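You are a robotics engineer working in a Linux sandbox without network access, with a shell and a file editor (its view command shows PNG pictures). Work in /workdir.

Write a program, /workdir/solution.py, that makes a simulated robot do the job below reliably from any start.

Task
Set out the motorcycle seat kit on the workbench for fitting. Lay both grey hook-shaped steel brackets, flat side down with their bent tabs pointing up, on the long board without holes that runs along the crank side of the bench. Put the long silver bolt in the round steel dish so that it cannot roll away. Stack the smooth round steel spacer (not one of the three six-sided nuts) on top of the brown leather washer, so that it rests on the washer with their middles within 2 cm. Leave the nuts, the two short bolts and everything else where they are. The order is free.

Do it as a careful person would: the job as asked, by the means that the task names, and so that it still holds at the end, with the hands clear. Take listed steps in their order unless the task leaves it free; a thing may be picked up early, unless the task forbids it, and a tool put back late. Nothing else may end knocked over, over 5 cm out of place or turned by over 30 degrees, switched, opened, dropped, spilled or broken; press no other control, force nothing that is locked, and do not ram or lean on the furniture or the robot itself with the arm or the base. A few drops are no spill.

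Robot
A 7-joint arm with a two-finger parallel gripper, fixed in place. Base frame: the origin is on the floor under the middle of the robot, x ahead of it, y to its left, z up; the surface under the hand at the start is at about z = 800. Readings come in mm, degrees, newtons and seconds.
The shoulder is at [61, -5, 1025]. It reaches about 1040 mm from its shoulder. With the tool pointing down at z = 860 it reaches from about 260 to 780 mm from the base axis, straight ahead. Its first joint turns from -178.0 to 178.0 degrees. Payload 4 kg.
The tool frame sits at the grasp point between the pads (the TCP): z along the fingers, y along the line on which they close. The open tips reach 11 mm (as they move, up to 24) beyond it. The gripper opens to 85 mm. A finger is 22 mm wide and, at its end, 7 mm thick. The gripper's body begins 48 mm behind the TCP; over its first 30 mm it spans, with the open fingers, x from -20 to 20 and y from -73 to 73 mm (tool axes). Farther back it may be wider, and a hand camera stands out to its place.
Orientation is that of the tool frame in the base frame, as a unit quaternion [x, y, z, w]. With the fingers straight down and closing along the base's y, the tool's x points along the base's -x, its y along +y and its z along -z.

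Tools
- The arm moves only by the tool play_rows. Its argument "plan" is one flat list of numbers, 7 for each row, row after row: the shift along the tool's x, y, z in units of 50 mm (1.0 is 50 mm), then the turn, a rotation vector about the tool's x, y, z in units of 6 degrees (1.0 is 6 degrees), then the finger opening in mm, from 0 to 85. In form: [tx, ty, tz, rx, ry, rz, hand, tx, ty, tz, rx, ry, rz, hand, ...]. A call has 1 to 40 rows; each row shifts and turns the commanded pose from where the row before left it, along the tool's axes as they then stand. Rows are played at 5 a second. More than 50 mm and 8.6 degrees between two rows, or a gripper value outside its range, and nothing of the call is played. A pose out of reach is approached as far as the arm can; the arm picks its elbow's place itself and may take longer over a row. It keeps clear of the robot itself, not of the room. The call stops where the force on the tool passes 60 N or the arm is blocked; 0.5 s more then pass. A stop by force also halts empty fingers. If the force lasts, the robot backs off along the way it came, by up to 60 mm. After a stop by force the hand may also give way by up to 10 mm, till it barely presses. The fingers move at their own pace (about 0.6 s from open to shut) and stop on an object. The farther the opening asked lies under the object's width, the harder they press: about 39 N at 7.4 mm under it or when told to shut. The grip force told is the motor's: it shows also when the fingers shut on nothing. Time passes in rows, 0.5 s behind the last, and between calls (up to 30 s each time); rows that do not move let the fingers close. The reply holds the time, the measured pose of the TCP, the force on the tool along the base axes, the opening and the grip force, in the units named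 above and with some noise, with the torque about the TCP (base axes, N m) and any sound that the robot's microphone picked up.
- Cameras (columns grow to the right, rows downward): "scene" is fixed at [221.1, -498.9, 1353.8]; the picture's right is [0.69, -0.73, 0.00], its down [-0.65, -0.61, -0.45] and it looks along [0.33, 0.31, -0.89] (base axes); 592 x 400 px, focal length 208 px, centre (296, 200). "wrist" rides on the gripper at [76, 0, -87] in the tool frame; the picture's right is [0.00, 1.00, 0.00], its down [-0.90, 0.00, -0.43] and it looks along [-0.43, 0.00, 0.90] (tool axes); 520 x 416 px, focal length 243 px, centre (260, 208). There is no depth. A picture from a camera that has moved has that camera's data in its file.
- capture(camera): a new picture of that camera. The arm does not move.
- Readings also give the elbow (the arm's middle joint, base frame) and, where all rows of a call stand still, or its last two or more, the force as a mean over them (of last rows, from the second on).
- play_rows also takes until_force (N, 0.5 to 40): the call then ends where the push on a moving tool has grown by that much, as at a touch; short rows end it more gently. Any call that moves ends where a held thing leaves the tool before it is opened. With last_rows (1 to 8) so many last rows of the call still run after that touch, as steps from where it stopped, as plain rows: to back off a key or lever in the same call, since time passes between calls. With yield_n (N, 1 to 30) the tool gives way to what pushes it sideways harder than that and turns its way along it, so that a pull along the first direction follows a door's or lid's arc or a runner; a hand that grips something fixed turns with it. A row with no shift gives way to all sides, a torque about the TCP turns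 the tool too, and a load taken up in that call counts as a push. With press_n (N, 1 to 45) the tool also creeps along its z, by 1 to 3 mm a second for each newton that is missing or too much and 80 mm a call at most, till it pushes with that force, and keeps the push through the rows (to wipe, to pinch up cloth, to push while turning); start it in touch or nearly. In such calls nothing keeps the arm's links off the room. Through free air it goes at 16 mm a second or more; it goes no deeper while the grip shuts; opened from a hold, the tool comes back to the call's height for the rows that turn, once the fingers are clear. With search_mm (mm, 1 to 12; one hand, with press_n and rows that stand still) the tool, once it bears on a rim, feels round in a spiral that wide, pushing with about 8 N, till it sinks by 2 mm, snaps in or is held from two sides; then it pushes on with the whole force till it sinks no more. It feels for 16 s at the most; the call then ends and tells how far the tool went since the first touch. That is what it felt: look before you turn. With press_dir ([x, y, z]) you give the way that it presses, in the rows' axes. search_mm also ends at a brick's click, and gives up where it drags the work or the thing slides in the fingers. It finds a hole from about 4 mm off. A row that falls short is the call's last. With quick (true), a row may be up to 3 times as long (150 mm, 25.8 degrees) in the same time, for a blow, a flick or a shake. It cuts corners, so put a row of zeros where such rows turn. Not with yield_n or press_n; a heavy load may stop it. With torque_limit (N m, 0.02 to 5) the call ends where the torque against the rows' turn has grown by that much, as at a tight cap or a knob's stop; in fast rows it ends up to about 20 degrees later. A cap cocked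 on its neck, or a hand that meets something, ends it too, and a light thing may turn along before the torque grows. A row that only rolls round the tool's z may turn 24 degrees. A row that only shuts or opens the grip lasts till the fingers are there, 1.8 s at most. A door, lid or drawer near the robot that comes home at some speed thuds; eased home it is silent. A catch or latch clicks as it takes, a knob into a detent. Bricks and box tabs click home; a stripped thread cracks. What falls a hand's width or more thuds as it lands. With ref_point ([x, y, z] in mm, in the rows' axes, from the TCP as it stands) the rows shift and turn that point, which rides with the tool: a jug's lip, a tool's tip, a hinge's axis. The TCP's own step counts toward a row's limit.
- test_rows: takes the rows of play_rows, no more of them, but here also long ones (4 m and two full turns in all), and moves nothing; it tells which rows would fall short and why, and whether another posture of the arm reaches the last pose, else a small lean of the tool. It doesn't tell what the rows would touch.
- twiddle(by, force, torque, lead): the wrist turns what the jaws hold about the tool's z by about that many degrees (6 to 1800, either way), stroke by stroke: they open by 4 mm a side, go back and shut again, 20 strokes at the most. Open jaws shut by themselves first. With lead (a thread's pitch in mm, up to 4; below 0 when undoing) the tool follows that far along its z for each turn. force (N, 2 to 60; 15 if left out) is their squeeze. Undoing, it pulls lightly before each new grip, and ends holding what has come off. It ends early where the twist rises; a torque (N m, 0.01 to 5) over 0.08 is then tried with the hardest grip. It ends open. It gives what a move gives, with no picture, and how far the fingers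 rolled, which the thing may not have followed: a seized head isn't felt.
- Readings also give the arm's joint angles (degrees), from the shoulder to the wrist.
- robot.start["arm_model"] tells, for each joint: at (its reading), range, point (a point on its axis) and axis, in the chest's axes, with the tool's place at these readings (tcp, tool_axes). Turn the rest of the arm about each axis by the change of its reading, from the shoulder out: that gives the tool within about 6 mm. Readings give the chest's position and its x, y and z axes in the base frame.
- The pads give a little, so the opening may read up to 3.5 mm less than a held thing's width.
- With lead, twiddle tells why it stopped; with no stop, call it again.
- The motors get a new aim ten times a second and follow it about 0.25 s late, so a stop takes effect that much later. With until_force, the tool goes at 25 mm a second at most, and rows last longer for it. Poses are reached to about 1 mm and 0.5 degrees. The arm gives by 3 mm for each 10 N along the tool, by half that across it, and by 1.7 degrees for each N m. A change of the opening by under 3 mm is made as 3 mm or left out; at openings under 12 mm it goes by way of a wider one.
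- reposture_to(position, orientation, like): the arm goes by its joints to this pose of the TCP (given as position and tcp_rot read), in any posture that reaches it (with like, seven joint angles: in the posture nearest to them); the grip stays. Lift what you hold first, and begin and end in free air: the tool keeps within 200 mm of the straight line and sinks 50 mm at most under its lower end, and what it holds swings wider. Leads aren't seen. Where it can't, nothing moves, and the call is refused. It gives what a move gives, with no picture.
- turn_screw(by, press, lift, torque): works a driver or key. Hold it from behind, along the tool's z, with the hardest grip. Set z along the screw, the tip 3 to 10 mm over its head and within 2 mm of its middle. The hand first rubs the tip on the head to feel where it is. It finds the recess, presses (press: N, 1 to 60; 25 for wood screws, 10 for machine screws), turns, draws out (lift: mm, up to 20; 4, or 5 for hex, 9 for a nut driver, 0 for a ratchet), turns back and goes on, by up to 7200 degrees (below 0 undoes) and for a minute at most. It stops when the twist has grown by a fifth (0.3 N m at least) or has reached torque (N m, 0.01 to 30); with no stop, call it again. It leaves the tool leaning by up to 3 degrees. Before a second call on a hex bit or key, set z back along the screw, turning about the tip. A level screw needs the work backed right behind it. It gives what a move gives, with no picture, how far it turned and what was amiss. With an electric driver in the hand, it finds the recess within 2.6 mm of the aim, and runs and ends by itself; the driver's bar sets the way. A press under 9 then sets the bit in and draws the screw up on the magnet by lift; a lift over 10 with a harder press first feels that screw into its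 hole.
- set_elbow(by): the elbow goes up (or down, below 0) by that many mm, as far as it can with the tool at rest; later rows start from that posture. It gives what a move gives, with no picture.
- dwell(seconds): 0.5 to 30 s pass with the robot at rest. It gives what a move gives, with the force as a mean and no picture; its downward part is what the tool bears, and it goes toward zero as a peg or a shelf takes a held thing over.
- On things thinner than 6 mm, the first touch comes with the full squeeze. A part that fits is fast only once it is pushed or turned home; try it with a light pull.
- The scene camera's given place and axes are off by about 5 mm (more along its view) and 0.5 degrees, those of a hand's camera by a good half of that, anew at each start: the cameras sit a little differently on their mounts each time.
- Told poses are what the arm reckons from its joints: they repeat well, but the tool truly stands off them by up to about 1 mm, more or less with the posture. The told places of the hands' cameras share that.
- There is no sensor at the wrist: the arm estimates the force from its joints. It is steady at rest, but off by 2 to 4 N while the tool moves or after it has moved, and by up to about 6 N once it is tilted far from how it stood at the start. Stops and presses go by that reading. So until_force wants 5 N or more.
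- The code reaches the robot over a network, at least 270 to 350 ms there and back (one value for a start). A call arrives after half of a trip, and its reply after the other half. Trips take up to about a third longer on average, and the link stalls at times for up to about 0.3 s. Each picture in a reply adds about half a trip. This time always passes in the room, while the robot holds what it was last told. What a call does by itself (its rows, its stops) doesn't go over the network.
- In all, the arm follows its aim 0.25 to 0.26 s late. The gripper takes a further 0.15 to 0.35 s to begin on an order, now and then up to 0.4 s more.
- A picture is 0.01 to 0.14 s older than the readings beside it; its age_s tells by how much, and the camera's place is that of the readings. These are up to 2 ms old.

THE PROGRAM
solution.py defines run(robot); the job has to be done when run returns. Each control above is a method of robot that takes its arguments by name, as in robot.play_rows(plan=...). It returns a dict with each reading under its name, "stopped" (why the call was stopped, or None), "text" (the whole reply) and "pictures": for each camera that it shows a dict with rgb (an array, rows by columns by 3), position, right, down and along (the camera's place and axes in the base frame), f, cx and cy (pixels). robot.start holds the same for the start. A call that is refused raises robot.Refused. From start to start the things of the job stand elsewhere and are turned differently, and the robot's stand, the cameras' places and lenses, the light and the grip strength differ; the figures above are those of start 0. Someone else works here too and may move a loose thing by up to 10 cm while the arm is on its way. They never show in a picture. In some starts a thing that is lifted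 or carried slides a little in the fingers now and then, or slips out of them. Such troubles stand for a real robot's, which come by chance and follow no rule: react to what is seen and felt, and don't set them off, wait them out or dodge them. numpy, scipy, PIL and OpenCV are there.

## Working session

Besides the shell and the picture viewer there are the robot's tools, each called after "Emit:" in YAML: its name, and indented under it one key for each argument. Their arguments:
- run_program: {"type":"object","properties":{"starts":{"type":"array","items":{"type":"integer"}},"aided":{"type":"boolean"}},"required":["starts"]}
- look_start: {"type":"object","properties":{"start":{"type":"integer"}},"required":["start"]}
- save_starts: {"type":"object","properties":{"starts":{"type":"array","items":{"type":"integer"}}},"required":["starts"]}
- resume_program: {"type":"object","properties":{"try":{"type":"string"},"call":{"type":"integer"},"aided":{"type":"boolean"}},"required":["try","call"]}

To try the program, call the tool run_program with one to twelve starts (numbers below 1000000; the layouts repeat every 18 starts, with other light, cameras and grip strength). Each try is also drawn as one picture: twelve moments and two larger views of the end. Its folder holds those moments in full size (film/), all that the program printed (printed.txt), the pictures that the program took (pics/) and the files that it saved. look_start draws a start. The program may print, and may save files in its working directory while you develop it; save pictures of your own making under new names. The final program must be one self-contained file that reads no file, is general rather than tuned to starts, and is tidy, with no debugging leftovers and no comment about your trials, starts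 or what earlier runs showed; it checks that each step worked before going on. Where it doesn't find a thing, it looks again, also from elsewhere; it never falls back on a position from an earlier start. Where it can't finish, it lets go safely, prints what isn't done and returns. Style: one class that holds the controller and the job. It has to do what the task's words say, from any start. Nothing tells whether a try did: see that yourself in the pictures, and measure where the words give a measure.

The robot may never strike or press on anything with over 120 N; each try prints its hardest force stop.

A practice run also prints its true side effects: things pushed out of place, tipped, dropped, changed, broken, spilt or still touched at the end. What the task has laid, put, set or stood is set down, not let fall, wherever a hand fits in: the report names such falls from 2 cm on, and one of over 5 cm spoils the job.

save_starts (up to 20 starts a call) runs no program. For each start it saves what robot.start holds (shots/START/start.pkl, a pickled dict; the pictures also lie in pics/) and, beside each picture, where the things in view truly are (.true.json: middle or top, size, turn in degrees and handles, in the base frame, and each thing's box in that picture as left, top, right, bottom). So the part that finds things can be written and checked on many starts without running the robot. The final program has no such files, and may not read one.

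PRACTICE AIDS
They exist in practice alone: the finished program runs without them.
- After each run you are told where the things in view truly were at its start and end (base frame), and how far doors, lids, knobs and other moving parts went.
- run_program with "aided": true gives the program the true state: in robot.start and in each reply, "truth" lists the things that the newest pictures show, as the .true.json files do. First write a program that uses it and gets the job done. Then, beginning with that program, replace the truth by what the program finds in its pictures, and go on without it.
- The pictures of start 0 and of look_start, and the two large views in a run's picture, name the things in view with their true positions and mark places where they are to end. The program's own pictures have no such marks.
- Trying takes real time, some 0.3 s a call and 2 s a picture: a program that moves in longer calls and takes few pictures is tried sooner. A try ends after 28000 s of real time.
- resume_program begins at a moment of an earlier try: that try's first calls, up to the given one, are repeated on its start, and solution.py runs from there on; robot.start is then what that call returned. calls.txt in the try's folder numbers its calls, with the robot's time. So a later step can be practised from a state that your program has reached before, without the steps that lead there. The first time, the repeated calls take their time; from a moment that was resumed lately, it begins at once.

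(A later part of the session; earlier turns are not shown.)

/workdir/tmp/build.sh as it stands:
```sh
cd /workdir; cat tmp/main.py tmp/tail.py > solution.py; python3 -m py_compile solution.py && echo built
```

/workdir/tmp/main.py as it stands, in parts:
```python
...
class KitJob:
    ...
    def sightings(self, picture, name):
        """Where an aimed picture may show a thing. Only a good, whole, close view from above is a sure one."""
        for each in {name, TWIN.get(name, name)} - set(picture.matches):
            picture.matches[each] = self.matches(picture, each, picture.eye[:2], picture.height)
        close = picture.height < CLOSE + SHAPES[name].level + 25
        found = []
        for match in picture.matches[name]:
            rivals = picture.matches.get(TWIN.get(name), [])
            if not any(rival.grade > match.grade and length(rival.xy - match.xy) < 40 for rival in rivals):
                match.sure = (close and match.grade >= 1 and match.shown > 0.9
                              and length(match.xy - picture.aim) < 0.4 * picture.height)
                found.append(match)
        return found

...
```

```bash
cd /workdir; grep -v "follow" runs/008_start9/log.txt | cut -c1-150
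```

```text
. straighten = None 
. look [482.5, 42.1] 470.0 = pic0 
. look [250.0, 370.0] 470.0 = pic1 
. look [780.0, 320.0] 470.0 = pic2 
. look [320.0, -110.0] 470.0 = pic3 
. look [820.0, -240.0] 470.0 = pic4 
. look [410.0, 700.0] 470.0 = pic5 
. find_board = True 
> locate dish t=35
 . look [890.8, -126.8] 232.0 0 = pic6 
 . look [865.0, -102.1] 232.0 50 = pic7 
< locate dish = True <[890.9, -124.0] y0 g1.61 s0.93>
> locate narrow bracket t=45
 . look [684.2, 89.0] 194.0 0 = pic8 
< locate narrow bracket = True <[683.1, 88.8] y272 g1.55 s1.00>
> locate wide bracket t=60
 . look [725.3, -100.5] 194.0 0 = pic9 
< locate wide bracket = True <[724.2, -103.5] y66 g1.56 s1.00>
> locate long bolt t=63
< locate long bolt = True <[731.7, 87.9] y101 g1.48 s1.00>
> locate washer t=63
 . look [885.8, 150.9] 195.0 0 = pic10 
< locate washer = True <[887.0, 157.5] y-0 g1.43 s1.00>
> locate spacer t=81
 . look [829.8, -255.0] 201.0 0 = pic11 
< locate spacer = True <[828.8, -254.9] y8 g1.56 s1.00>
. look [639.7, -19.6] 245 -70 = pic12 
. look [639.7, -19.6] 245 70 = pic13 
. calibrate = None [-0.1, 0.3, -5.8, -0.3, 0.0, -0.0]
> set_out narrow bracket t=97
 . find_board = True 
 . goal_for narrow bracket = [330.0, 80.0] 
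 > pick narrow bracket [330.0, 80.0] t=97
  . plan_grip narrow bracket [330.0, 80.0] = [685.5, 56.6, 823.7, 340.1, 0.0, 0.0] 
  . spot pic14 narrow bracket [683.1, 88.8] 12 0.7 = <[682.9, 89.7] y271 g1.65 s0.96> 
  . touch_down [684.5, 57.5, 822.2, 338.9, 0.0, 0.0] 18 = 0.5 
 < pick narrow bracket [330.0, 80.0] = True 
 > deliver [330.0, 80.0] t=112
  . touch_down [351.0, 55.5, 825.2, 16.5, 0.0, 0.0] 14 = -0.4 
 < deliver [330.0, 80.0] = True 
 > is_in_place narrow bracket t=127
  > locate narrow bracket t=127
   . look [330.0, 80.0] 194.0 0 = pic15 
  < locate narrow bracket = True <[329.1, 77.9] y311 g1.69 s1.00>
 < is_in_place narrow bracket = True 
< set_out narrow bracket = True 
> set_out wide bracket t=128
 . find_board = True 
 . goal_for wide bracket = [340.0, -100.0] 
 > pick wide bracket [340.0, -100.0] t=128
  . plan_grip wide bracket [340.0, -100.0] = [720.5, -143.1, 823.7, 398.9, 0.0, 0.0] 
  . spot pic16 wide bracket [724.2, -103.5] 12 0.7 = None 
 < pick wide bracket [340.0, -100.0] = False 
 > locate wide bracket t=133
  . look [724.2, -103.5] 194.0 0 = pic17 
 < locate wide bracket = True <[739.1, -171.7] y77 g1.72 s1.00>
 . find_board = True 
 . goal_for wide bracket = [340.0, -170.0] 
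 > pick wide bracket [340.0, -170.0] t=136
  . plan_grip wide bracket [340.0, -170.0] = [741.7, -212.4, 825.3, 409.3, 10.0, 0.0] 
  . spot pic18 wide bracket [739.1, -171.7] 12 0.7 = <[738.9, -172.3] y76 g1.72 s1.00> 
  . touch_down [741.0, -213.1, 823.8, 408.6, 10.0, 0.0] 18 = -0.6 
 < pick wide bracket [340.0, -170.0] = True 
 > deliver [340.0, -170.0] t=150
  . touch_down [300.2, -179.2, 826.3, -31.3, 10.0, 0.0] 14 = 0.7 
 < deliver [340.0, -170.0] = True 
 > is_in_place wide bracket t=165
  > locate wide bracket t=165
   . look [340.0, -170.0] 194.0 0 = pic19 
  < locate wide bracket = True <[339.1, -169.8] y-2 g1.73 s1.00>
 < is_in_place wide bracket = True 
< set_out wide bracket = True 
> set_out long bolt t=166
 . goal_for long bolt = [890.9, -124.0] 
 > pick long bolt [890.9, -124.0] t=166
  . plan_grip long bolt [890.9, -124.0] = [730.3, 95.2, 826.5, 280.6, 30.0, 0.0] 
  . spot pic20 long bolt [731.7, 87.9] 12 0.7 = <[733.5, 90.3] y102 g1.49 s1.00> 
  . touch_down [732.0, 97.5, 826.2, 281.5, 30.0, 0.0] 18 = 0.3 
 < pick long bolt [890.9, -124.0] = True 
 > deliver [890.9, -124.0] t=182
  . spot pic21 dish [890.9, -124.0] 12 0.7 = <[890.2, -124.5] y0 g1.74 s0.77> 
  . touch_down [882.9, -123.5, 840.8, -8.5, 30.0, 0.0] 14 = 0.4 
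 < deliver [890.9, -124.0] = True 
 > is_in_place long bolt t=201
  > locate dish t=201
   . look [890.2, -124.5] 232.0 0 = pic22 
   . look [863.0, -101.9] 232.0 50 = pic23 
  < locate dish = True <[890.4, -124.2] y-2 g1.85 s0.93>
  . spot pic23 bolt in dish [890.4, -124.2] 30 = <[897.0, -123.9] y171 g1.39 s1.00> 
 < is_in_place long bolt = True 
< set_out long bolt = True 
> set_out spacer t=205
 . goal_for spacer = [887.0, 157.5] 
 > pick spacer [887.0, 157.5] t=205
  . plan_grip spacer [887.0, 157.5] = [821.6, -253.9, 826.4, 352.5, 30.0, 0.0] 
  . spot pic24 spacer [828.8, -254.9] 12 0.7 = <[827.6, -254.8] y0 g1.58 s1.00> 
  . touch_down [820.3, -253.8, 825.5, 352.5, 30.0, 0.0] 18 = -0.4 
 < pick spacer [887.0, 157.5] = True 
 > deliver [887.0, 157.5] t=218
  . spot pic25 washer [887.0, 157.5] 12 0.7 = <[886.3, 157.9] y2 g1.51 s1.00> 
  . touch_down [879.0, 158.4, 832.4, -4.2, 30.0, 0.0] 14 = -0.9 
 < deliver [887.0, 157.5] = True 
 > is_in_place spacer t=236
  . look [886.3, 157.9] 190.0 0 = pic26 
  . spot pic26 spacer on washer [886.3, 157.9] 8 = <[885.9, 159.2] y0 g1.87 s1.00> 
 < is_in_place spacer = True 
< set_out spacer = True 
> is_in_place narrow bracket t=238
 > locate narrow bracket t=238
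  . look [329.1, 77.9] 194.0 0 = pic27 
 < locate narrow bracket = True <[329.2, 78.0] y312 g1.69 s1.00>
< is_in_place narrow bracket = True 
> is_in_place wide bracket t=243
 > locate wide bracket t=243
  . look [339.1, -169.8] 194.0 0 = pic28 
 < locate wide bracket = True <[339.1, -169.7] y-2 g1.72 s1.00>
< is_in_place wide bracket = True 
> is_in_place long bolt t=246
 > locate dish t=246
  . look [890.4, -124.2] 232.0 0 = pic29 
  . look [863.1, -102.2] 232.0 50 = pic30 
 < locate dish = True <[890.6, -124.7] y2 g1.85 s0.93>
 . spot pic30 bolt in dish [890.6, -124.7] 30 = <[895.7, -123.7] y171 g1.39 s1.00> 
< is_in_place long bolt = True 
> is_in_place spacer t=254
 . look [886.3, 157.9] 190.0 0 = pic31 
 . spot pic31 spacer on washer [886.3, 157.9] 8 = <[886.4, 159.2] y1 g1.87 s1.00> 
< is_in_place spacer = True 
```

View /workdir/runs/008_start5/film.png

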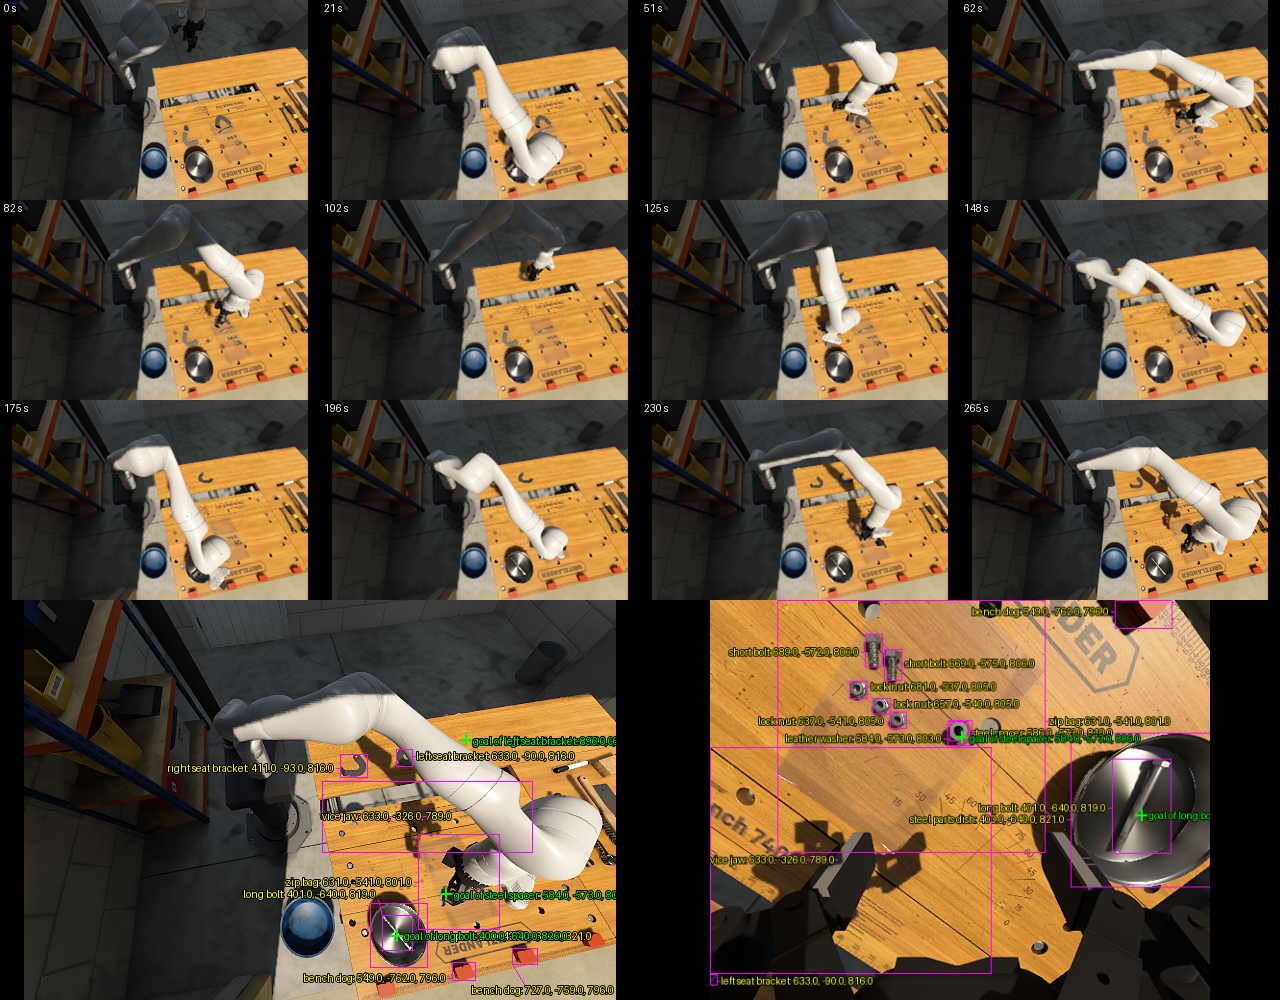

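```bash
cd /workdir; sed -i 's/match.shown > 0.9$/match.shown > 0.8/' tmp/main.py; grep -n "match.shown" tmp/main.py; sh tmp/build.sh; cat > tmp/sum.py <<'E'
import sys,glob,re
for d in sorted(glob.glob('runs/%s_*'%sys.argv[1]),key=lambda d:int(d.split('start')[1])):
    L=open(d+'/log.txt').read().split('\n'); ev=[]
    for l in L:
        t=l.strip()
        if 'left the tool' in t: ev.append('SLIP')
        elif t.startswith('< pick') and '= False' in t: ev.append('pickfail:'+t.split()[2])
        elif t.startswith('< deliver') and '= False' in t: ev.append('deliverfail')
        elif t.startswith('< is_in_place') and '= False' in t: ev.append('notinplace:'+t.split()[2])
        elif t.startswith('< locate') and '= False' in t: ev.append('notfound:'+t.split()[2])
        elif t.startswith('. spot') and '= None' in t: ev.append('nospot:'+t.split()[3])
        elif t.startswith('> put_back'): ev.append('putback')
        elif t.startswith('. follow') and '= False' in t and 'force on the tool changed' not in t: ev.append('short')
    g=[float(x) for l in L if l.strip().startswith('< locate') for x in re.findall(r' g([0-9.]+)',l)]
    sp=[float(x) for l in L if l.strip().startswith('. spot') for x in re.findall(r' g([0-9.]+)',l)]
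    td=[l.split('= ')[1].strip() for l in L if 'touch_down' in l]
    print(d[5:],open(d+'/printed.txt').read().strip().split('\n')[-1],'ming %.2f spot %.2f'%(min(g,default=0),min(sp,default=0)),'td',','.join(td),'straighten',sum('straighten' in l for l in L),' '.join(ev))
E
```

```text
754:                match.sure = (close and match.grade >= 1 and match.shown > 0.8
built
```

Emit:
run_program:
  starts: [18,19,20,21,22,24,25,26,28,29,30,31]

```text
start 18: the program ran to its end; ended at 287 s after 135 calls; force stops 0; side effects: none; picture: runs/009_start18/film.png
truly, at the start (base frame, mm): right seat bracket middle [343.0, -309.0, 816.0], turned 92.0 degrees; bench front strip top [847.0, 90.0, 800.0], turned 180.0 degrees; left seat bracket middle [587.0, -281.0, 816.0], turned 180.0 degrees; long bolt middle [587.0, -334.0, 806.0], turned -78.0 degrees; steel parts dish middle [282.0, -487.0, 821.0], turned 4.0 degrees; steel spacer middle [445.0, -475.0, 805.0], turned 23.0 degrees; leather washer middle [668.0, -458.0, 803.0], turned -15.0 degrees; bench dog middle [288.0, -609.0, 796.0], turned -177.0 degrees
truly, at the end (base frame, mm): right seat bracket middle [359.0, 62.0, 816.0], turned -140.0 degrees; left seat bracket middle [590.0, 58.0, 816.0], turned 119.0 degrees; long bolt middle [282.0, -487.0, 819.0], turned -156.0 degrees; steel parts dish middle [282.0, -487.0, 821.0], turned 4.0 degrees; steel spacer middle [668.0, -456.0, 810.0], turned 28.0 degrees; leather washer middle [668.0, -458.0, 803.0], turned -22.0 degrees; short bolt middle [622.0, -423.0, 806.0], turned -150.0 degrees; short bolt middle [642.0, -420.0, 806.0], turned -151.0 degrees; lock nut middle [608.0, -388.0, 805.0], turned -142.0 degrees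; lock nut middle [633.0, -385.0, 805.0], turned -172.0 degrees; lock nut middle [588.0, -389.0, 805.0], turned -160.0 degrees; zip bag middle [588.0, -386.0, 801.0], its own corners [[647.0, -251.0, 801.0], [495.0, -272.0, 801.0], [530.0, -517.0, 802.0], [679.0, -496.0, 803.0]], 100% lying open; bench dog middle [677.0, -609.0, 796.0], turned 178.0 degrees; bench dog middle [499.0, -611.0, 796.0], turned -179.0 degrees; vice jaw middle [583.0, -176.0, 789.0], slid to -0.0 (shut -2.0, open 65.0); bench dog middle [288.0, -609.0, 796.0], turned -177.0 degrees
truly, parts that move: vice jaw slides from -2 (shut) to 65 (open) mm: 0 at the start, 0 to 0 on the way, -0 at the end; right vice crank turns from -144 (shut) to 4680 (open) degrees: 0 at the start, 0 to 0 on the way, 0 at the end; left vice crank turns from -144 (shut) to 4680 (open) degrees: 0 at the start, 0 to 0 on the way, 0 at the end
The kit is set out.
pics 31 cpu 40

start 19: the program ran to its end; ended at 479 s after 268 calls; force stops 0; side effects: none; picture: runs/009_start19/film.png
truly, at the start (base frame, mm): right seat bracket middle [421.0, -497.0, 816.0], turned 3.0 degrees; bench front strip top [896.0, -60.0, 800.0], turned 180.0 degrees; left seat bracket middle [637.0, -432.0, 816.0], turned 180.0 degrees; long bolt middle [636.0, -484.0, 806.0], turned -78.0 degrees; steel parts dish middle [400.0, -640.0, 821.0], turned 180.0 degrees; steel spacer middle [509.0, -539.0, 805.0], turned 75.0 degrees; leather washer middle [588.0, -541.0, 803.0], turned 143.0 degrees; bench dog middle [338.0, -759.0, 796.0], turned -177.0 degrees
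truly, at the end (base frame, mm): right seat bracket middle [400.0, -92.0, 816.0], turned 15.0 degrees; bench front strip top [896.0, -60.0, 800.0], turned 180.0 degrees; left seat bracket middle [604.0, -91.0, 816.0], turned -76.0 degrees; long bolt middle [381.0, -633.0, 834.0], turned 45.0 degrees; steel parts dish middle [396.0, -663.0, 821.0], turned -156.0 degrees; steel spacer middle [587.0, -541.0, 810.0], turned 62.0 degrees; leather washer middle [588.0, -542.0, 803.0], turned 143.0 degrees; lock nut middle [637.0, -539.0, 805.0], turned -160.0 degrees; zip bag middle [637.0, -537.0, 800.0], its own corners [[691.0, -400.0, 801.0], [540.0, -426.0, 801.0], [583.0, -670.0, 801.0], [733.0, -644.0, 801.0]], 100% lying open; lock nut middle [657.0, -538.0, 805.0], turned -142.0 degrees; lock nut middle [682.0, -534.0, 805.0], turned -172.0 degrees; short bolt middle [672.0, -573.0, 806.0], turned -149.0 degrees; short bolt middle [692.0, -570.0, 806.0], turned -149.0 degrees; vice jaw middle [633.0, -326.0, 789.0], slid to 0.0 (shut -2.0, open 65.0); bench dog middle [549.0, -762.0, 796.0], turned -179.0 degrees; bench dog middle [727.0, -759.0, 796.0], turned 178.0 degrees
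truly, parts that move: right vice crank turns from -144 (shut) to 4680 (open) degrees: 0 at the start, 0 to 0 on the way, -0 at the end; vice jaw slides from -2 (shut) to 65 (open) mm: 0 at the start, 0 to 0 on the way, 0 at the end; left vice crank turns from -144 (shut) to 4680 (open) degrees: -0 at the start, -0 to -0 on the way, -0 at the end
Not done: the long bolt is not seen at its place (dish).
pics 71 cpu 55

start 20: the program ran to its end; ended at 255 s after 135 calls; force stops 1, the hardest at 60 N; side effects: washer was pushed out of place; picture: runs/009_start20/film.png
truly, at the start (base frame, mm): right seat bracket middle [490.0, -469.0, 816.0], turned 180.0 degrees; bench front strip top [896.0, -60.0, 800.0], turned 180.0 degrees; left seat bracket middle [637.0, -432.0, 816.0], turned 180.0 degrees; long bolt middle [636.0, -484.0, 806.0], turned -78.0 degrees; steel parts dish middle [354.0, -630.0, 821.0], turned 95.0 degrees; leather washer middle [605.0, -601.0, 803.0], turned -133.0 degrees; right vice crank middle [318.0, -3.0, 739.0], turned to 0.0 degrees (shut -144.0, open 4680.0); vice jaw middle [633.0, -326.0, 789.0], slid to 0.0 (shut -2.0, open 65.0)
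truly, at the end (base frame, mm): right seat bracket middle [481.0, -97.0, 816.0], turned -164.0 degrees; bench front strip top [896.0, -60.0, 800.0], turned 180.0 degrees; long bolt middle [353.0, -629.0, 819.0], turned -155.0 degrees; steel parts dish middle [354.0, -630.0, 821.0], turned 95.0 degrees; steel spacer middle [566.0, -593.0, 810.0], turned 61.0 degrees; leather washer middle [567.0, -597.0, 802.0], turned 65.0 degrees; lock nut middle [637.0, -541.0, 805.0], turned -163.0 degrees; zip bag middle [638.0, -538.0, 801.0], its own corners [[691.0, -401.0, 801.0], [540.0, -428.0, 801.0], [584.0, -671.0, 804.0], [733.0, -645.0, 804.0]], 100% lying open; lock nut middle [656.0, -539.0, 805.0], turned -149.0 degrees; short bolt middle [671.0, -575.0, 806.0], turned -154.0 degrees; lock nut middle [681.0, -535.0, 805.0], turned -172.0 degrees; short bolt middle [692.0, -571.0, 806.0], turned -149.0 degrees; bench dog middle [549.0, -762.0, 796.0], turned -179.0 degrees; vice jaw middle [633.0, -326.0, 789.0], slid to 0.0 (shut -2.0, open 65.0); bench dog middle [338.0, -759.0, 796.0], turned -177.0 degrees; bench dog middle [727.0, -759.0, 796.0], turned 178.0 degrees
truly, parts that move: right vice crank turns from -144 (shut) to 4680 (open) degrees: 0 at the start, 0 to 0 on the way, 0 at the end; vice jaw slides from -2 (shut) to 65 (open) mm: 0 at the start, 0 to 0 on the way, 0 at the end
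The kit is set out.
pics 32 cpu 31

start 21: the program ran to its end; ended at 779 s after 394 calls; force stops 0; side effects: zip bag was pushed out of place; picture: runs/009_start21/film.png
truly, at the start (base frame, mm): right seat bracket middle [694.0, -163.0, 816.0], turned -137.0 degrees; bench front strip top [310.0, 346.0, 800.0], turned -90.0 degrees; left seat bracket middle [681.0, 87.0, 816.0], turned -90.0 degrees; long bolt middle [734.0, 86.0, 806.0], turned 12.0 degrees; steel parts dish middle [862.0, -114.0, 821.0], turned 4.0 degrees; steel spacer middle [774.0, -259.0, 805.0], turned 99.0 degrees; leather washer middle [860.0, 80.0, 803.0], turned 116.0 degrees; right vice crank middle [253.0, -232.0, 739.0], turned to 0.0 degrees (shut -144.0, open 4680.0)
truly, at the end (base frame, mm): right seat bracket middle [319.0, -158.0, 816.0], turned 178.0 degrees; bench front strip top [310.0, 346.0, 800.0], turned -90.0 degrees; left seat bracket middle [332.0, 60.0, 816.0], turned -54.0 degrees; long bolt middle [805.0, 53.0, 805.0], turned -6.0 degrees; steel parts dish middle [872.0, -208.0, 821.0], turned 4.0 degrees; steel spacer middle [978.0, 18.0, 810.0], turned 100.0 degrees; leather washer middle [978.0, 17.0, 802.0], turned 128.0 degrees; lock nut middle [845.0, 52.0, 805.0], turned -74.0 degrees; lock nut middle [852.0, 67.0, 805.0], turned -56.0 degrees; short bolt middle [880.0, 84.0, 806.0], turned -53.0 degrees; zip bag middle [844.0, 51.0, 801.0], its own corners [[715.0, 122.0, 801.0], [722.0, -31.0, 801.0], [970.0, -19.0, 803.0], [962.0, 133.0, 802.0]], 100% lying open; lock nut middle [854.0, 91.0, 805.0], turned -85.0 degrees; short bolt middle [885.0, 101.0, 806.0], turned -66.0 degrees; bench dog middle [1011.0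, -1.0, 796.0], turned -89.0 degrees; bench dog middle [1009.0, 177.0, 796.0], turned -92.0 degrees; bench dog middle [1009.0, -212.0, 796.0], turned -87.0 degrees
truly, parts that move: right vice crank turns from -144 (shut) to 4680 (open) degrees: 0 at the start, 0 to 0 on the way, 0 at the end; vice jaw slides from -2 (shut) to 65 (open) mm: 0 at the start, 0 to 0 on the way, 0 at the end; left vice crank turns from -144 (shut) to 4680 (open) degrees: 0 at the start, 0 to 0 on the way, 0 at the end
Not done: the long bolt is not seen at its place (dish).
pics 111 cpu 93

start 22: the program ran to its end; ended at 520 s after 262 calls; force stops 0; side effects: none; picture: runs/009_start22/film.png
truly, at the start (base frame, mm): right seat bracket middle [705.0, -47.0, 816.0], turned -9.0 degrees; bench front strip top [310.0, 346.0, 800.0], turned -90.0 degrees; left seat bracket middle [681.0, 87.0, 816.0], turned -90.0 degrees; long bolt middle [734.0, 87.0, 806.0], turned 12.0 degrees; steel parts dish middle [877.0, -157.0, 821.0], turned 105.0 degrees; steel spacer middle [711.0, -214.0, 805.0], turned 124.0 degrees; leather washer middle [899.0, 71.0, 803.0], turned 178.0 degrees; left vice crank middle [253.0, 399.0, 739.0], turned to 0.0 degrees (shut -144.0, open 4680.0); vice jaw middle [576.0, 83.0, 789.0], slid to 0.0 (shut -2.0, open 65.0)
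truly, at the end (base frame, mm): right seat bracket middle [330.0, -73.0, 816.0], turned 15.0 degrees; bench front strip top [310.0, 346.0, 800.0], turned -90.0 degrees; left seat bracket middle [343.0, 201.0, 816.0], turned -31.0 degrees; long bolt middle [741.0, 84.0, 806.0], turned 5.0 degrees; steel parts dish middle [877.0, -157.0, 821.0], turned 105.0 degrees; steel spacer middle [899.0, 70.0, 811.0], turned 117.0 degrees; leather washer middle [899.0, 70.0, 803.0], turned 170.0 degrees; short bolt middle [825.0, 122.0, 806.0], turned -61.0 degrees; lock nut middle [791.0, 87.0, 805.0], turned -70.0 degrees; lock nut middle [790.0, 107.0, 805.0], turned -52.0 degrees; short bolt middle [821.0, 141.0, 806.0], turned -59.0 degrees; zip bag middle [788.0, 88.0, 801.0], its own corners [[652.0, 143.0, 801.0], [677.0, -9.0, 801.0], [921.0, 33.0, 804.0], [896.0, 183.0, 802.0]], 100% lying open; lock nut middle [786.0, 132.0, 805.0], turned -82.0 degrees; bench dog middle [1011.0, -1.0, 796.0], turned -89.0 degrees; bench dog middle [1009.0, 177.0, 796.0], turned -92.0 degrees; vice jaw middle [576.0, 83.0, 789.0], slid to 0.0 (shut -2.0, open 65.0)
truly, parts that move: left vice crank turns from -144 (shut) to 4680 (open) degrees: 0 at the start, 0 to 0 on the way, 0 at the end; vice jaw slides from -2 (shut) to 65 (open) mm: 0 at the start, 0 to 0 on the way, 0 at the end; right vice crank turns from -144 (shut) to 4680 (open) degrees: 0 at the start, 0 to 0 on the way, 0 at the end
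Not done: the long bolt is not seen at its place (dish).
pics 54 cpu 54

start 24: the program ran to its end; ended at 216 s after 104 calls; force stops 0; side effects: none; picture: runs/009_start24/film.png
truly, at the start (base frame, mm): right seat bracket middle [47.0, -348.0, 816.0], turned 137.0 degrees; bench front strip top [733.0, -464.0, 800.0], turned 135.0 degrees; left seat bracket middle [287.0, -543.0, 816.0], turned 135.0 degrees; long bolt middle [250.0, -580.0, 806.0], turned -123.0 degrees; steel parts dish middle [1.0, -503.0, 821.0], turned 133.0 degrees; steel spacer middle [105.0, -564.0, 805.0], turned 94.0 degrees; leather washer middle [170.0, -728.0, 803.0], turned 75.0 degrees; lock nut middle [211.0, -620.0, 805.0], turned 155.0 degrees; zip bag middle [213.0, -618.0, 800.0], its own corners [[349.0, -562.0, 801.0], [226.0, -471.0, 801.0], [80.0, -671.0, 801.0], [203.0, -762.0, 801.0]], 100% lying open; vice jaw middle [359.0, -466.0, 789.0], slid to 0.0 (shut -2.0, open 65.0); lock nut middle [226.0, -633.0, 805.0], turned 173.0 degrees; lock nut middle [246.0, -648.0, 805.0], turned 143.0 degrees; short bolt middle [211.0, -667.0, 806.0], turned 166.0 degrees; short bolt middle [228.0, -679.0, 806.0], turned 165.0 degrees; bench dog middle [-9.0, -715.0, 796.0], turned 136.0 degrees; bench dog middle [-156.0, -564.0, 796.0], turned 138.0 degrees
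truly, at the end (base frame, mm): right seat bracket middle [350.0, -117.0, 816.0], turned -173.0 degrees; bench front strip top [733.0, -464.0, 800.0], turned 135.0 degrees; left seat bracket middle [529.0, -299.0, 816.0], turned 81.0 degrees; long bolt middle [1.0, -502.0, 819.0], turned 173.0 degrees; steel parts dish middle [1.0, -503.0, 821.0], turned 133.0 degrees; steel spacer middle [170.0, -728.0, 810.0], turned 71.0 degrees; leather washer middle [170.0, -732.0, 803.0], turned 66.0 degrees; short bolt middle [211.0, -669.0, 806.0], turned 166.0 degrees; short bolt middle [228.0, -681.0, 806.0], turned 165.0 degrees; lock nut middle [211.0, -621.0, 805.0], turned 155.0 degrees; lock nut middle [226.0, -634.0, 805.0], turned 173.0 degrees; zip bag middle [213.0, -619.0, 801.0], its own corners [[349.0, -562.0, 801.0], [225.0, -472.0, 801.0], [80.0, -673.0, 802.0], [204.0, -763.0, 801.0]], 100% lying open; lock nut middle [246.0, -649.0, 805.0], turned 143.0 degrees; bench dog middle [119.0, -839.0, 796.0], turned 133.0 degrees; bench dog middle [-9.0, -715.0, 796.0], turned 136.0 degrees; vice jaw middle [359.0, -466.0, 789.0], slid to 0.0 (shut -2.0, open 65.0)
truly, parts that move: vice jaw slides from -2 (shut) to 65 (open) mm: 0 at the start, 0 to 0 on the way, 0 at the end; right vice crank turns from -144 (shut) to 4680 (open) degrees: 0 at the start, 0 to 0 on the way, 0 at the end; left vice crank turns from -144 (shut) to 4680 (open) degrees: 0 at the start, 0 to 0 on the way, 0 at the end
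The kit is set out.
pics 25 cpu 29

start 25: the program ran to its end; ended at 537 s after 255 calls; force stops 0; side effects: none; picture: runs/009_start25/film.png
truly, at the start (base frame, mm): right seat bracket middle [425.0, -440.0, 816.0], turned 100.0 degrees; bench front strip top [896.0, -60.0, 800.0], turned 180.0 degrees; left seat bracket middle [637.0, -432.0, 816.0], turned 180.0 degrees; long bolt middle [636.0, -484.0, 806.0], turned -78.0 degrees; steel parts dish middle [400.0, -640.0, 821.0], turned 180.0 degrees; steel spacer middle [358.0, -542.0, 805.0], turned -50.0 degrees; leather washer middle [669.0, -503.0, 803.0], turned 180.0 degrees
truly, at the end (base frame, mm): right seat bracket middle [481.0, -23.0, 816.0], turned -168.0 degrees; bench front strip top [896.0, -60.0, 800.0], turned 180.0 degrees; left seat bracket middle [635.0, -93.0, 816.0], turned -76.0 degrees; long bolt middle [399.0, -641.0, 819.0], turned -152.0 degrees; steel parts dish middle [400.0, -640.0, 821.0], turned 180.0 degrees; steel spacer middle [668.0, -504.0, 810.0], turned -41.0 degrees; right vice crank middle [318.0, -3.0, 739.0], turned to -0.0 degrees (shut -144.0, open 4680.0)
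truly, parts that move: right vice crank turns from -144 (shut) to 4680 (open) degrees: -0 at the start, -0 to -0 on the way, -0 at the end; vice jaw slides from -2 (shut) to 65 (open) mm: -0 at the start, -0 to -0 on the way, -0 at the end; left vice crank turns from -144 (shut) to 4680 (open) degrees: -0 at the start, -0 to -0 on the way, -0 at the end
Not done: the spacer is not seen at its place (washer).
pics 99 cpu 56

start 26: the program ran to its end; ended at 610 s after 284 calls; force stops 0; side effects: none; picture: runs/009_start26/film.png
truly, at the start (base frame, mm): right seat bracket middle [739.0, -171.0, 816.0], turned 170.0 degrees; bench front strip top [310.0, 346.0, 800.0], turned -90.0 degrees; left seat bracket middle [681.0, 87.0, 816.0], turned -90.0 degrees; long bolt middle [734.0, 86.0, 806.0], turned 12.0 degrees; steel parts dish middle [890.0, -150.0, 821.0], turned -90.0 degrees; steel spacer middle [673.0, -254.0, 805.0], turned -175.0 degrees; leather washer middle [841.0, 67.0, 803.0], turned 118.0 degrees; vice jaw middle [576.0, 83.0, 789.0], slid to 0.0 (shut -2.0, open 65.0); lock nut middle [785.0, 132.0, 805.0], turned -82.0 degrees; lock nut middle [788.0, 108.0, 805.0], turned -52.0 degrees; zip bag middle [786.0, 88.0, 800.0], its own corners [[650.0, 144.0, 800.0], [674.0, -7.0, 801.0], [918.0, 31.0, 801.0], [895.0, 182.0, 801.0]], 100% lying open; lock nut middle [789.0, 88.0, 805.0], turned -70.0 degrees; short bolt middle [819.0, 141.0, 806.0], turned -60.0 degrees; short bolt middle [822.0, 121.0, 806.0], turned -59.0 degrees
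truly, at the end (base frame, mm): right seat bracket middle [340.0, -167.0, 816.0], turned 179.0 degrees; left seat bracket middle [331.0, 93.0, 816.0], turned -49.0 degrees; long bolt middle [892.0, -150.0, 819.0], turned 80.0 degrees; steel parts dish middle [890.0, -150.0, 821.0], turned -90.0 degrees; steel spacer middle [850.0, 72.0, 810.0], turned 54.0 degrees; leather washer middle [849.0, 73.0, 803.0], turned 69.0 degrees; lock nut middle [790.0, 88.0, 805.0], turned -69.0 degrees; zip bag middle [788.0, 88.0, 801.0], its own corners [[651.0, 143.0, 801.0], [676.0, -9.0, 801.0], [920.0, 34.0, 808.0], [896.0, 183.0, 805.0]], 100% lying open; lock nut middle [789.0, 108.0, 805.0], turned -51.0 degrees; short bolt middle [824.0, 122.0, 806.0], turned -59.0 degrees; lock nut middle [785.0, 132.0, 805.0], turned -81.0 degrees; short bolt middle [821.0, 142.0, 806.0], turned -60.0 degrees; vice jaw middle [576.0, 83.0, 789.0], slid to 0.0 (shut -2.0, open 65.0); bench dog middle [1011.0, -1.0, 796.0], turned -89.0 degrees; bench dog middle [1009.0, 177.0, 796.0], turned -92.0 degrees; bench dog middle [1009.0, -212.0, 796.0], turned -87.0 degrees
truly, parts that move: vice jaw slides from -2 (shut) to 65 (open) mm: 0 at the start, 0 to 0 on the way, 0 at the end; left vice crank turns from -144 (shut) to 4680 (open) degrees: 0 at the start, 0 to 0 on the way, 0 at the end; right vice crank turns from -144 (shut) to 4680 (open) degrees: 0 at the start, 0 to 0 on the way, 0 at the end
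The kit is set out.
pics 86 cpu 87

start 28: the program ran to its end; ended at 241 s after 108 calls; force stops 0; side effects: none; picture: runs/009_start28/film.png
truly, at the start (base frame, mm): right seat bracket middle [719.0, -10.0, 816.0], turned -90.0 degrees; bench front strip top [310.0, 396.0, 800.0], turned -90.0 degrees; left seat bracket middle [681.0, 137.0, 816.0], turned -90.0 degrees; long bolt middle [734.0, 136.0, 806.0], turned 12.0 degrees; steel parts dish middle [890.0, -100.0, 821.0], turned -90.0 degrees; steel spacer middle [776.0, -93.0, 805.0], turned -138.0 degrees; leather washer middle [873.0, 115.0, 803.0], turned 17.0 degrees; vice jaw middle [576.0, 133.0, 789.0], slid to 0.0 (shut -2.0, open 65.0); lock nut middle [785.0, 182.0, 805.0], turned -82.0 degrees; lock nut middle [788.0, 158.0, 805.0], turned -52.0 degrees; zip bag middle [786.0, 138.0, 800.0], its own corners [[650.0, 194.0, 800.0], [674.0, 43.0, 801.0], [918.0, 81.0, 801.0], [895.0, 232.0, 801.0]], 100% lying open; lock nut middle [789.0, 138.0, 805.0], turned -70.0 degrees; left vice crank middle [253.0, 449.0, 739.0], turned to 0.0 degrees (shut -144.0, open 4680.0)
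truly, at the end (base frame, mm): right seat bracket middle [328.0, 310.0, 816.0], turned -101.0 degrees; bench front strip top [310.0, 396.0, 800.0], turned -90.0 degrees; left seat bracket middle [332.0, 141.0, 816.0], turned -40.0 degrees; long bolt middle [892.0, -103.0, 819.0], turned 70.0 degrees; steel parts dish middle [890.0, -100.0, 821.0], turned -90.0 degrees; steel spacer middle [872.0, 114.0, 810.0], turned -136.0 degrees; leather washer middle [872.0, 115.0, 803.0], turned 15.0 degrees; lock nut middle [789.0, 138.0, 805.0], turned -70.0 degrees; short bolt middle [823.0, 172.0, 806.0], turned -59.0 degrees; zip bag middle [787.0, 138.0, 801.0], its own corners [[651.0, 194.0, 801.0], [675.0, 43.0, 801.0], [919.0, 82.0, 806.0], [895.0, 233.0, 803.0]], 100% lying open; lock nut middle [788.0, 158.0, 805.0], turned -52.0 degrees; short bolt middle [820.0, 193.0, 806.0], turned -60.0 degrees; lock nut middle [785.0, 183.0, 805.0], turned -82.0 degrees; bench dog middle [1012.0, 49.0, 796.0], turned -89.0 degrees; bench dog middle [1009.0, 227.0, 796.0], turned -92.0 degrees; vice jaw middle [576.0, 133.0, 789.0], slid to 0.0 (shut -2.0, open 65.0)
truly, parts that move: vice jaw slides from -2 (shut) to 65 (open) mm: 0 at the start, 0 to 0 on the way, 0 at the end; left vice crank turns from -144 (shut) to 4680 (open) degrees: 0 at the start, 0 to 0 on the way, 0 at the end; right vice crank turns from -144 (shut) to 4680 (open) degrees: 0 at the start, 0 to 0 on the way, 0 at the end
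The kit is set out.
pics 27 cpu 34

start 29: the program ran to its end; ended at 244 s after 110 calls; force stops 0; side effects: none; picture: runs/009_start29/film.png
truly, at the start (base frame, mm): right seat bracket middle [677.0, -2.0, 816.0], turned 87.0 degrees; bench front strip top [310.0, 396.0, 800.0], turned -90.0 degrees; left seat bracket middle [681.0, 137.0, 816.0], turned -90.0 degrees; long bolt middle [734.0, 137.0, 806.0], turned 12.0 degrees; steel parts dish middle [844.0, -100.0, 821.0], turned 77.0 degrees; steel spacer middle [702.0, -193.0, 805.0], turned -173.0 degrees; leather washer middle [753.0, 169.0, 803.0], turned -90.0 degrees; right vice crank middle [253.0, -182.0, 739.0], turned to 0.0 degrees (shut -144.0, open 4680.0)
truly, at the end (base frame, mm): right seat bracket middle [309.0, -122.0, 816.0], turned 3.0 degrees; bench front strip top [310.0, 396.0, 800.0], turned -90.0 degrees; left seat bracket middle [267.0, 99.0, 816.0], turned -52.0 degrees; long bolt middle [848.0, -100.0, 819.0], turned 83.0 degrees; steel parts dish middle [844.0, -100.0, 821.0], turned 77.0 degrees; steel spacer middle [756.0, 169.0, 811.0], turned -160.0 degrees; leather washer middle [757.0, 169.0, 803.0], turned -91.0 degrees; lock nut middle [788.0, 157.0, 805.0], turned -51.0 degrees; lock nut middle [785.0, 182.0, 805.0], turned -82.0 degrees; lock nut middle [789.0, 138.0, 805.0], turned -70.0 degrees; zip bag middle [787.0, 138.0, 801.0], its own corners [[651.0, 193.0, 801.0], [675.0, 42.0, 802.0], [919.0, 81.0, 801.0], [895.0, 232.0, 801.0]], 100% lying open; short bolt middle [823.0, 171.0, 806.0], turned -59.0 degrees; short bolt middle [820.0, 192.0, 806.0], turned -59.0 degrees; vice jaw middle [576.0, 133.0, 789.0], slid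 to 0.0 (shut -2.0, open 65.0); bench dog middle [1009.0, 227.0, 796.0], turned -92.0 degrees; bench dog middle [1012.0, 49.0, 796.0], turned -89.0 degrees
truly, parts that move: right vice crank turns from -144 (shut) to 4680 (open) degrees: 0 at the start, 0 to 0 on the way, 0 at the end; vice jaw slides from -2 (shut) to 65 (open) mm: 0 at the start, 0 to 0 on the way, 0 at the end; left vice crank turns from -144 (shut) to 4680 (open) degrees: 0 at the start, 0 to 0 on the way, 0 at the end
The kit is set out.
pics 28 cpu 38

start 30: the program ran to its end; ended at 248 s after 110 calls; force stops 0; side effects: none; picture: runs/009_start30/film.png
truly, at the start (base frame, mm): right seat bracket middle [697.0, -204.0, 816.0], turned -138.0 degrees; bench front strip top [310.0, 346.0, 800.0], turned -90.0 degrees; left seat bracket middle [681.0, 87.0, 816.0], turned -90.0 degrees; long bolt middle [734.0, 86.0, 806.0], turned 12.0 degrees; steel parts dish middle [896.0, -122.0, 821.0], turned 97.0 degrees; steel spacer middle [737.0, -80.0, 805.0], turned 135.0 degrees; leather washer middle [774.0, 9.0, 803.0], turned 107.0 degrees; right vice crank middle [253.0, -232.0, 739.0], turned to 0.0 degrees (shut -144.0, open 4680.0)
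truly, at the end (base frame, mm): right seat bracket middle [341.0, -178.0, 816.0], turned 177.0 degrees; bench front strip top [310.0, 346.0, 800.0], turned -90.0 degrees; left seat bracket middle [340.0, 89.0, 816.0], turned -50.0 degrees; long bolt middle [901.0, -122.0, 819.0], turned 82.0 degrees; steel parts dish middle [896.0, -122.0, 821.0], turned 97.0 degrees; steel spacer middle [775.0, 9.0, 810.0], turned 146.0 degrees; leather washer middle [776.0, 7.0, 803.0], turned 110.0 degrees; lock nut middle [787.0, 89.0, 805.0], turned -71.0 degrees; zip bag middle [785.0, 89.0, 801.0], its own corners [[650.0, 149.0, 801.0], [670.0, -3.0, 801.0], [916.0, 29.0, 801.0], [896.0, 181.0, 801.0]], 100% lying open; lock nut middle [787.0, 109.0, 805.0], turned -53.0 degrees; lock nut middle [784.0, 133.0, 805.0], turned -84.0 degrees; short bolt middle [822.0, 121.0, 806.0], turned -59.0 degrees; short bolt middle [820.0, 142.0, 806.0], turned -61.0 degrees; vice jaw middle [576.0, 83.0, 789.0], slid to 0.0 (shut -2.0, open 65.0); bench dog middle [1011.0, -1.0, 796.0], turned -89.0 degrees
truly, parts that move: right vice crank turns from -144 (shut) to 4680 (open) degrees: 0 at the start, 0 to 0 on the way, 0 at the end; vice jaw slides from -2 (shut) to 65 (open) mm: 0 at the start, 0 to 0 on the way, 0 at the end; left vice crank turns from -144 (shut) to 4680 (open) degrees: 0 at the start, 0 to 0 on the way, 0 at the end
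The kit is set out.
pics 28 cpu 42

start 31: the program ran to its end; ended at 230 s after 106 calls; force stops 0; side effects: none; picture: runs/009_start31/film.png
truly, at the start (base frame, mm): right seat bracket middle [733.0, -131.0, 816.0], turned -74.0 degrees; bench front strip top [310.0, 346.0, 800.0], turned -90.0 degrees; left seat bracket middle [681.0, 87.0, 816.0], turned -90.0 degrees; long bolt middle [734.0, 86.0, 806.0], turned 12.0 degrees; steel parts dish middle [890.0, -150.0, 821.0], turned -90.0 degrees; steel spacer middle [832.0, -44.0, 805.0], turned 112.0 degrees; leather washer middle [844.0, 46.0, 803.0], turned -66.0 degrees; vice jaw middle [576.0, 83.0, 789.0], slid to 0.0 (shut -2.0, open 65.0); lock nut middle [785.0, 132.0, 805.0], turned -82.0 degrees; lock nut middle [788.0, 108.0, 805.0], turned -52.0 degrees; zip bag middle [786.0, 88.0, 800.0], its own corners [[650.0, 144.0, 800.0], [674.0, -7.0, 801.0], [918.0, 31.0, 801.0], [895.0, 182.0, 801.0]], 100% lying open; lock nut middle [789.0, 88.0, 805.0], turned -70.0 degrees
truly, at the end (base frame, mm): right seat bracket middle [337.0, 249.0, 816.0], turned -108.0 degrees; bench front strip top [310.0, 346.0, 800.0], turned -90.0 degrees; left seat bracket middle [337.0, 86.0, 816.0], turned -49.0 degrees; long bolt middle [892.0, -150.0, 819.0], turned 80.0 degrees; steel parts dish middle [890.0, -150.0, 821.0], turned -90.0 degrees; steel spacer middle [844.0, 46.0, 810.0], turned 115.0 degrees; leather washer middle [844.0, 47.0, 803.0], turned -67.0 degrees; lock nut middle [790.0, 86.0, 805.0], turned -69.0 degrees; zip bag middle [788.0, 87.0, 801.0], its own corners [[650.0, 139.0, 801.0], [679.0, -12.0, 801.0], [922.0, 35.0, 800.0], [894.0, 185.0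, 801.0]], 100% lying open; lock nut middle [789.0, 106.0, 805.0], turned -51.0 degrees; short bolt middle [823.0, 121.0, 806.0], turned -60.0 degrees; lock nut middle [785.0, 131.0, 805.0], turned -81.0 degrees; short bolt middle [820.0, 140.0, 806.0], turned -59.0 degrees; vice jaw middle [576.0, 83.0, 789.0], slid to 0.0 (shut -2.0, open 65.0); bench dog middle [1011.0, -1.0, 796.0], turned -89.0 degrees; bench dog middle [1009.0, -212.0, 796.0], turned -87.0 degrees
truly, parts that move: vice jaw slides from -2 (shut) to 65 (open) mm: 0 at the start, 0 to 0 on the way, 0 at the end; left vice crank turns from -144 (shut) to 4680 (open) degrees: 0 at the start, 0 to 0 on the way, 0 at the end; right vice crank turns from -144 (shut) to 4680 (open) degrees: 0 at the start, 0 to 0 on the way, 0 at the end
The kit is set out.
pics 26 cpu 34
```

```bash
cd /workdir; python3 tmp/sum.py 009 | cut -c1-330; echo; sed -n '/> set_out long bolt/,$p' runs/009_start19/log.txt | cut -c1-170 | head -40
```

```text
009_start18 pics 31 cpu 40 ming 1.38 spot 1.28 td 1.1,-0.2,0.6,0.3,0.2,-0.2,1.4,0.4,0.5,0.9 straighten 1 SLIP deliverfail SLIP deliverfail
009_start19 pics 71 cpu 55 ming 1.01 spot 0.78 td 1.3,1.5,1.0,0.2,-0.5,1.2,None,None,None,None,None,0.2,-0.1,3.6,1.9,0.2,-0.3,0.1 straighten 1 SLIP pickfail:narrow nospot:wide pickfail:wide SLIP deliverfail nospot:bolt nospot:bolt notinplace:long short short pickfail:long short short pickfail:long short short pickfail:long short
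009_start20 pics 32 cpu 31 ming 1.36 spot 0.97 td 1.0,-0.7,1.1,-0.7,0.9,0.7,0.2,-1.8,0.9,3.4 straighten 1 short notinplace:spacer nospot:washer nospot:washer nospot:washer nospot:washer nospot:washer
009_start21 pics 111 cpu 93 ming 1.11 spot 1.01 td 1.3,1.3,0.3,0.2,-0.5,0.2,0.0,0.1,0.1,0.0,0.0,0.3,-0.3,0.0,0.0,0.2,0.3,0.2,1.4,4.3,0.7,-0.1 straighten 2 SLIP deliverfail pickfail:long pickfail:long pickfail:long pickfail:long short pickfail:long pickfail:long nospot:spacer notinplace:spacer notfound:spacer nospot:bolt nospot:b
009_start22 pics 54 cpu 54 ming 1.17 spot 1.16 td 1.3,0.3,0.2,10.5,4.3,0.4,-0.1,0.2,-0.1,0.2,0.3,0.2,-0.1,0.5,-0.6,0.3,0.4,0.1,0.2,0.3,0.3 straighten 1 putback SLIP deliverfail pickfail:long pickfail:long pickfail:long pickfail:long pickfail:long short pickfail:long nospot:bolt nospot:bolt notinplace:long pickfail:long pickfail:
009_start24 pics 25 cpu 29 ming 1.27 spot 1.32 td 1.0,-0.7,-0.0,0.3,0.9,0.4,-0.1,-2.4 straighten 1 
009_start25 pics 99 cpu 56 ming 1.27 spot 1.09 td 0.3,0.0,-0.3,-0.0,0.1,0.7,-0.5,-1.1 straighten 2 nospot:bolt nospot:spacer nospot:spacer notinplace:spacer notfound:spacer nospot:spacer nospot:spacer notinplace:spacer short notfound:spacer
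009_start26 pics 86 cpu 87 ming 1.08 spot 1.01 td 0.6,-0.2,-0.4,-0.1,None,0.1,0.1,-0.2,0.0,0.1,-0.4,-1.9,0.7,0.5,0.6,-1.3 straighten 1 short pickfail:long pickfail:long pickfail:long pickfail:long pickfail:long pickfail:long nospot:spacer nospot:spacer notinplace:spacer notfound:spacer nospot:bolt nospot:bolt notinplace:long nos
009_start28 pics 27 cpu 34 ming 1.23 spot 1.29 td 1.2,-0.6,0.5,-0.2,0.4,0.7,-0.2,-0.6 straighten 1 
009_start29 pics 28 cpu 38 ming 1.35 spot 1.05 td 1.7,-1.0,0.4,-0.4,1.7,0.2,0.5,-0.9 straighten 1 
009_start30 pics 28 cpu 42 ming 1.28 spot 1.36 td 1.4,-0.9,0.3,-0.5,0.8,0.8,0.3,-1.5 straighten 1 
009_start31 pics 26 cpu 34 ming 1.32 spot 1.03 td 0.7,-0.5,-0.3,-0.3,0.6,0.7,-0.6,-0.8 straighten 1 

> set_out long bolt t=163
 . goal_for long bolt = [398.5, -638.4] 
 > pick long bolt [398.5, -638.4] t=163
  . plan_grip long bolt [398.5, -638.4] = [632.4, -483.2, 826.6, 9.7, 20.0, 0.0] 
  . spot pic20 long bolt [635.5, -482.7] 12 0.7 = <[634.5, -484.4] y12 g1.38 s1.00> 
  . follow [631.5, -485.1, 814.2, 12.4, 20.0, 0.0] = False stopped in row 15: the force on the tool changed b w22.8 f0 
  . touch_down [631.5, -485.1, 826.2, 12.4, 20.0, 0.0] 18 = 1.2 
 < pick long bolt [398.5, -638.4] = True 
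 > deliver [398.5, -638.4] t=178
  . follow [631.5, -485.1, 880.7, 12.4, 20.0, 0.0] = True  w7.5 f42 
  . follow [375.9, -595.9, 880.7, -62.1, 20.0, 0.0] = False stopped in row 8: the held thing left the tool; th w0.0 f34 
 < deliver [398.5, -638.4] = False 
 > is_in_place long bolt t=186
  > locate dish t=186
   . look [398.5, -638.4] 232.0 0 = pic21 
  < locate dish = True <[400.3, -639.6] y2 g1.86 s1.00>
  . spot pic21 bolt in dish [400.3, -639.6] 30 = None 
  . look [435.6, -620.8] 230 40 = pic22 
  . spot pic22 bolt in dish [400.3, -639.6] 30 = None 
 < is_in_place long bolt = False 
 > locate long bolt t=191
  . look [479.7, -601.1] 195.5 0 = pic23 
 < locate long bolt = True <[477.1, -598.7] y133 g1.44 s1.00>
 . goal_for long bolt = [400.3, -639.6] 
 > pick long bolt [400.3, -639.6] t=195
  . plan_grip long bolt [400.3, -639.6] = [485.7, -607.7, 825.8, 313.4, 10.0, 0.0] 
  . spot pic24 long bolt [477.1, -598.7] 12 0.7 = <[479.7, -601.1] y133 g1.44 s1.00> 
  . follow [488.2, -610.2, 843.5, -47.0, 10.0, 0.0] = False  w23.7 f0 [494.0, -609.5, 850.3][-61.2, 66.8, -24.3, 33.2, 21.9, 72.0, 1.6]
  . touch_down [488.2, -610.2, 825.5, 313.0, 10.0, 0.0] 18 = None 
  . follow [494.0, -609.5, 895.0, -46.6, 10.5, 0.2] = False  w23.1 f0 [488.6, -610.8, 887.7][-60.6, 65.9, -23.9, 27.9, 21.1, 78.3, 2.8]
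 < pick long bolt [400.3, -639.6] = False 
 > locate long bolt t=206
  . look [477.1, -598.7] 195.5 0 = pic25 
 < locate long bolt = True <[480.0, -601.9] y133 g1.40 s1.00>
 . goal_for long bolt = [400.3, -639.6] 
 > pick long bolt [400.3, -639.6] t=208
  . plan_grip long bolt [400.3, -639.6] = [488.4, -611.0, 825.8, 312.7, 10.0, 0.0] 
  . spot pic26 long bolt [480.0, -601.9] 12 0.7 = <[477.8, -599.2] y132 g1.44 s1.00> 
  . follow [486.2, -608.4, 843.5, -47.5, 10.0, 0.0] = False  w23.1 f0 [490.6, -606.6, 848.4][-61.3, 66.2, -24.0, 35.0, 22.1, 71.1, 0.3]
  . touch_down [486.2, -608.4, 825.5, 312.5, 10.0, 0.0] 18 = None 
```

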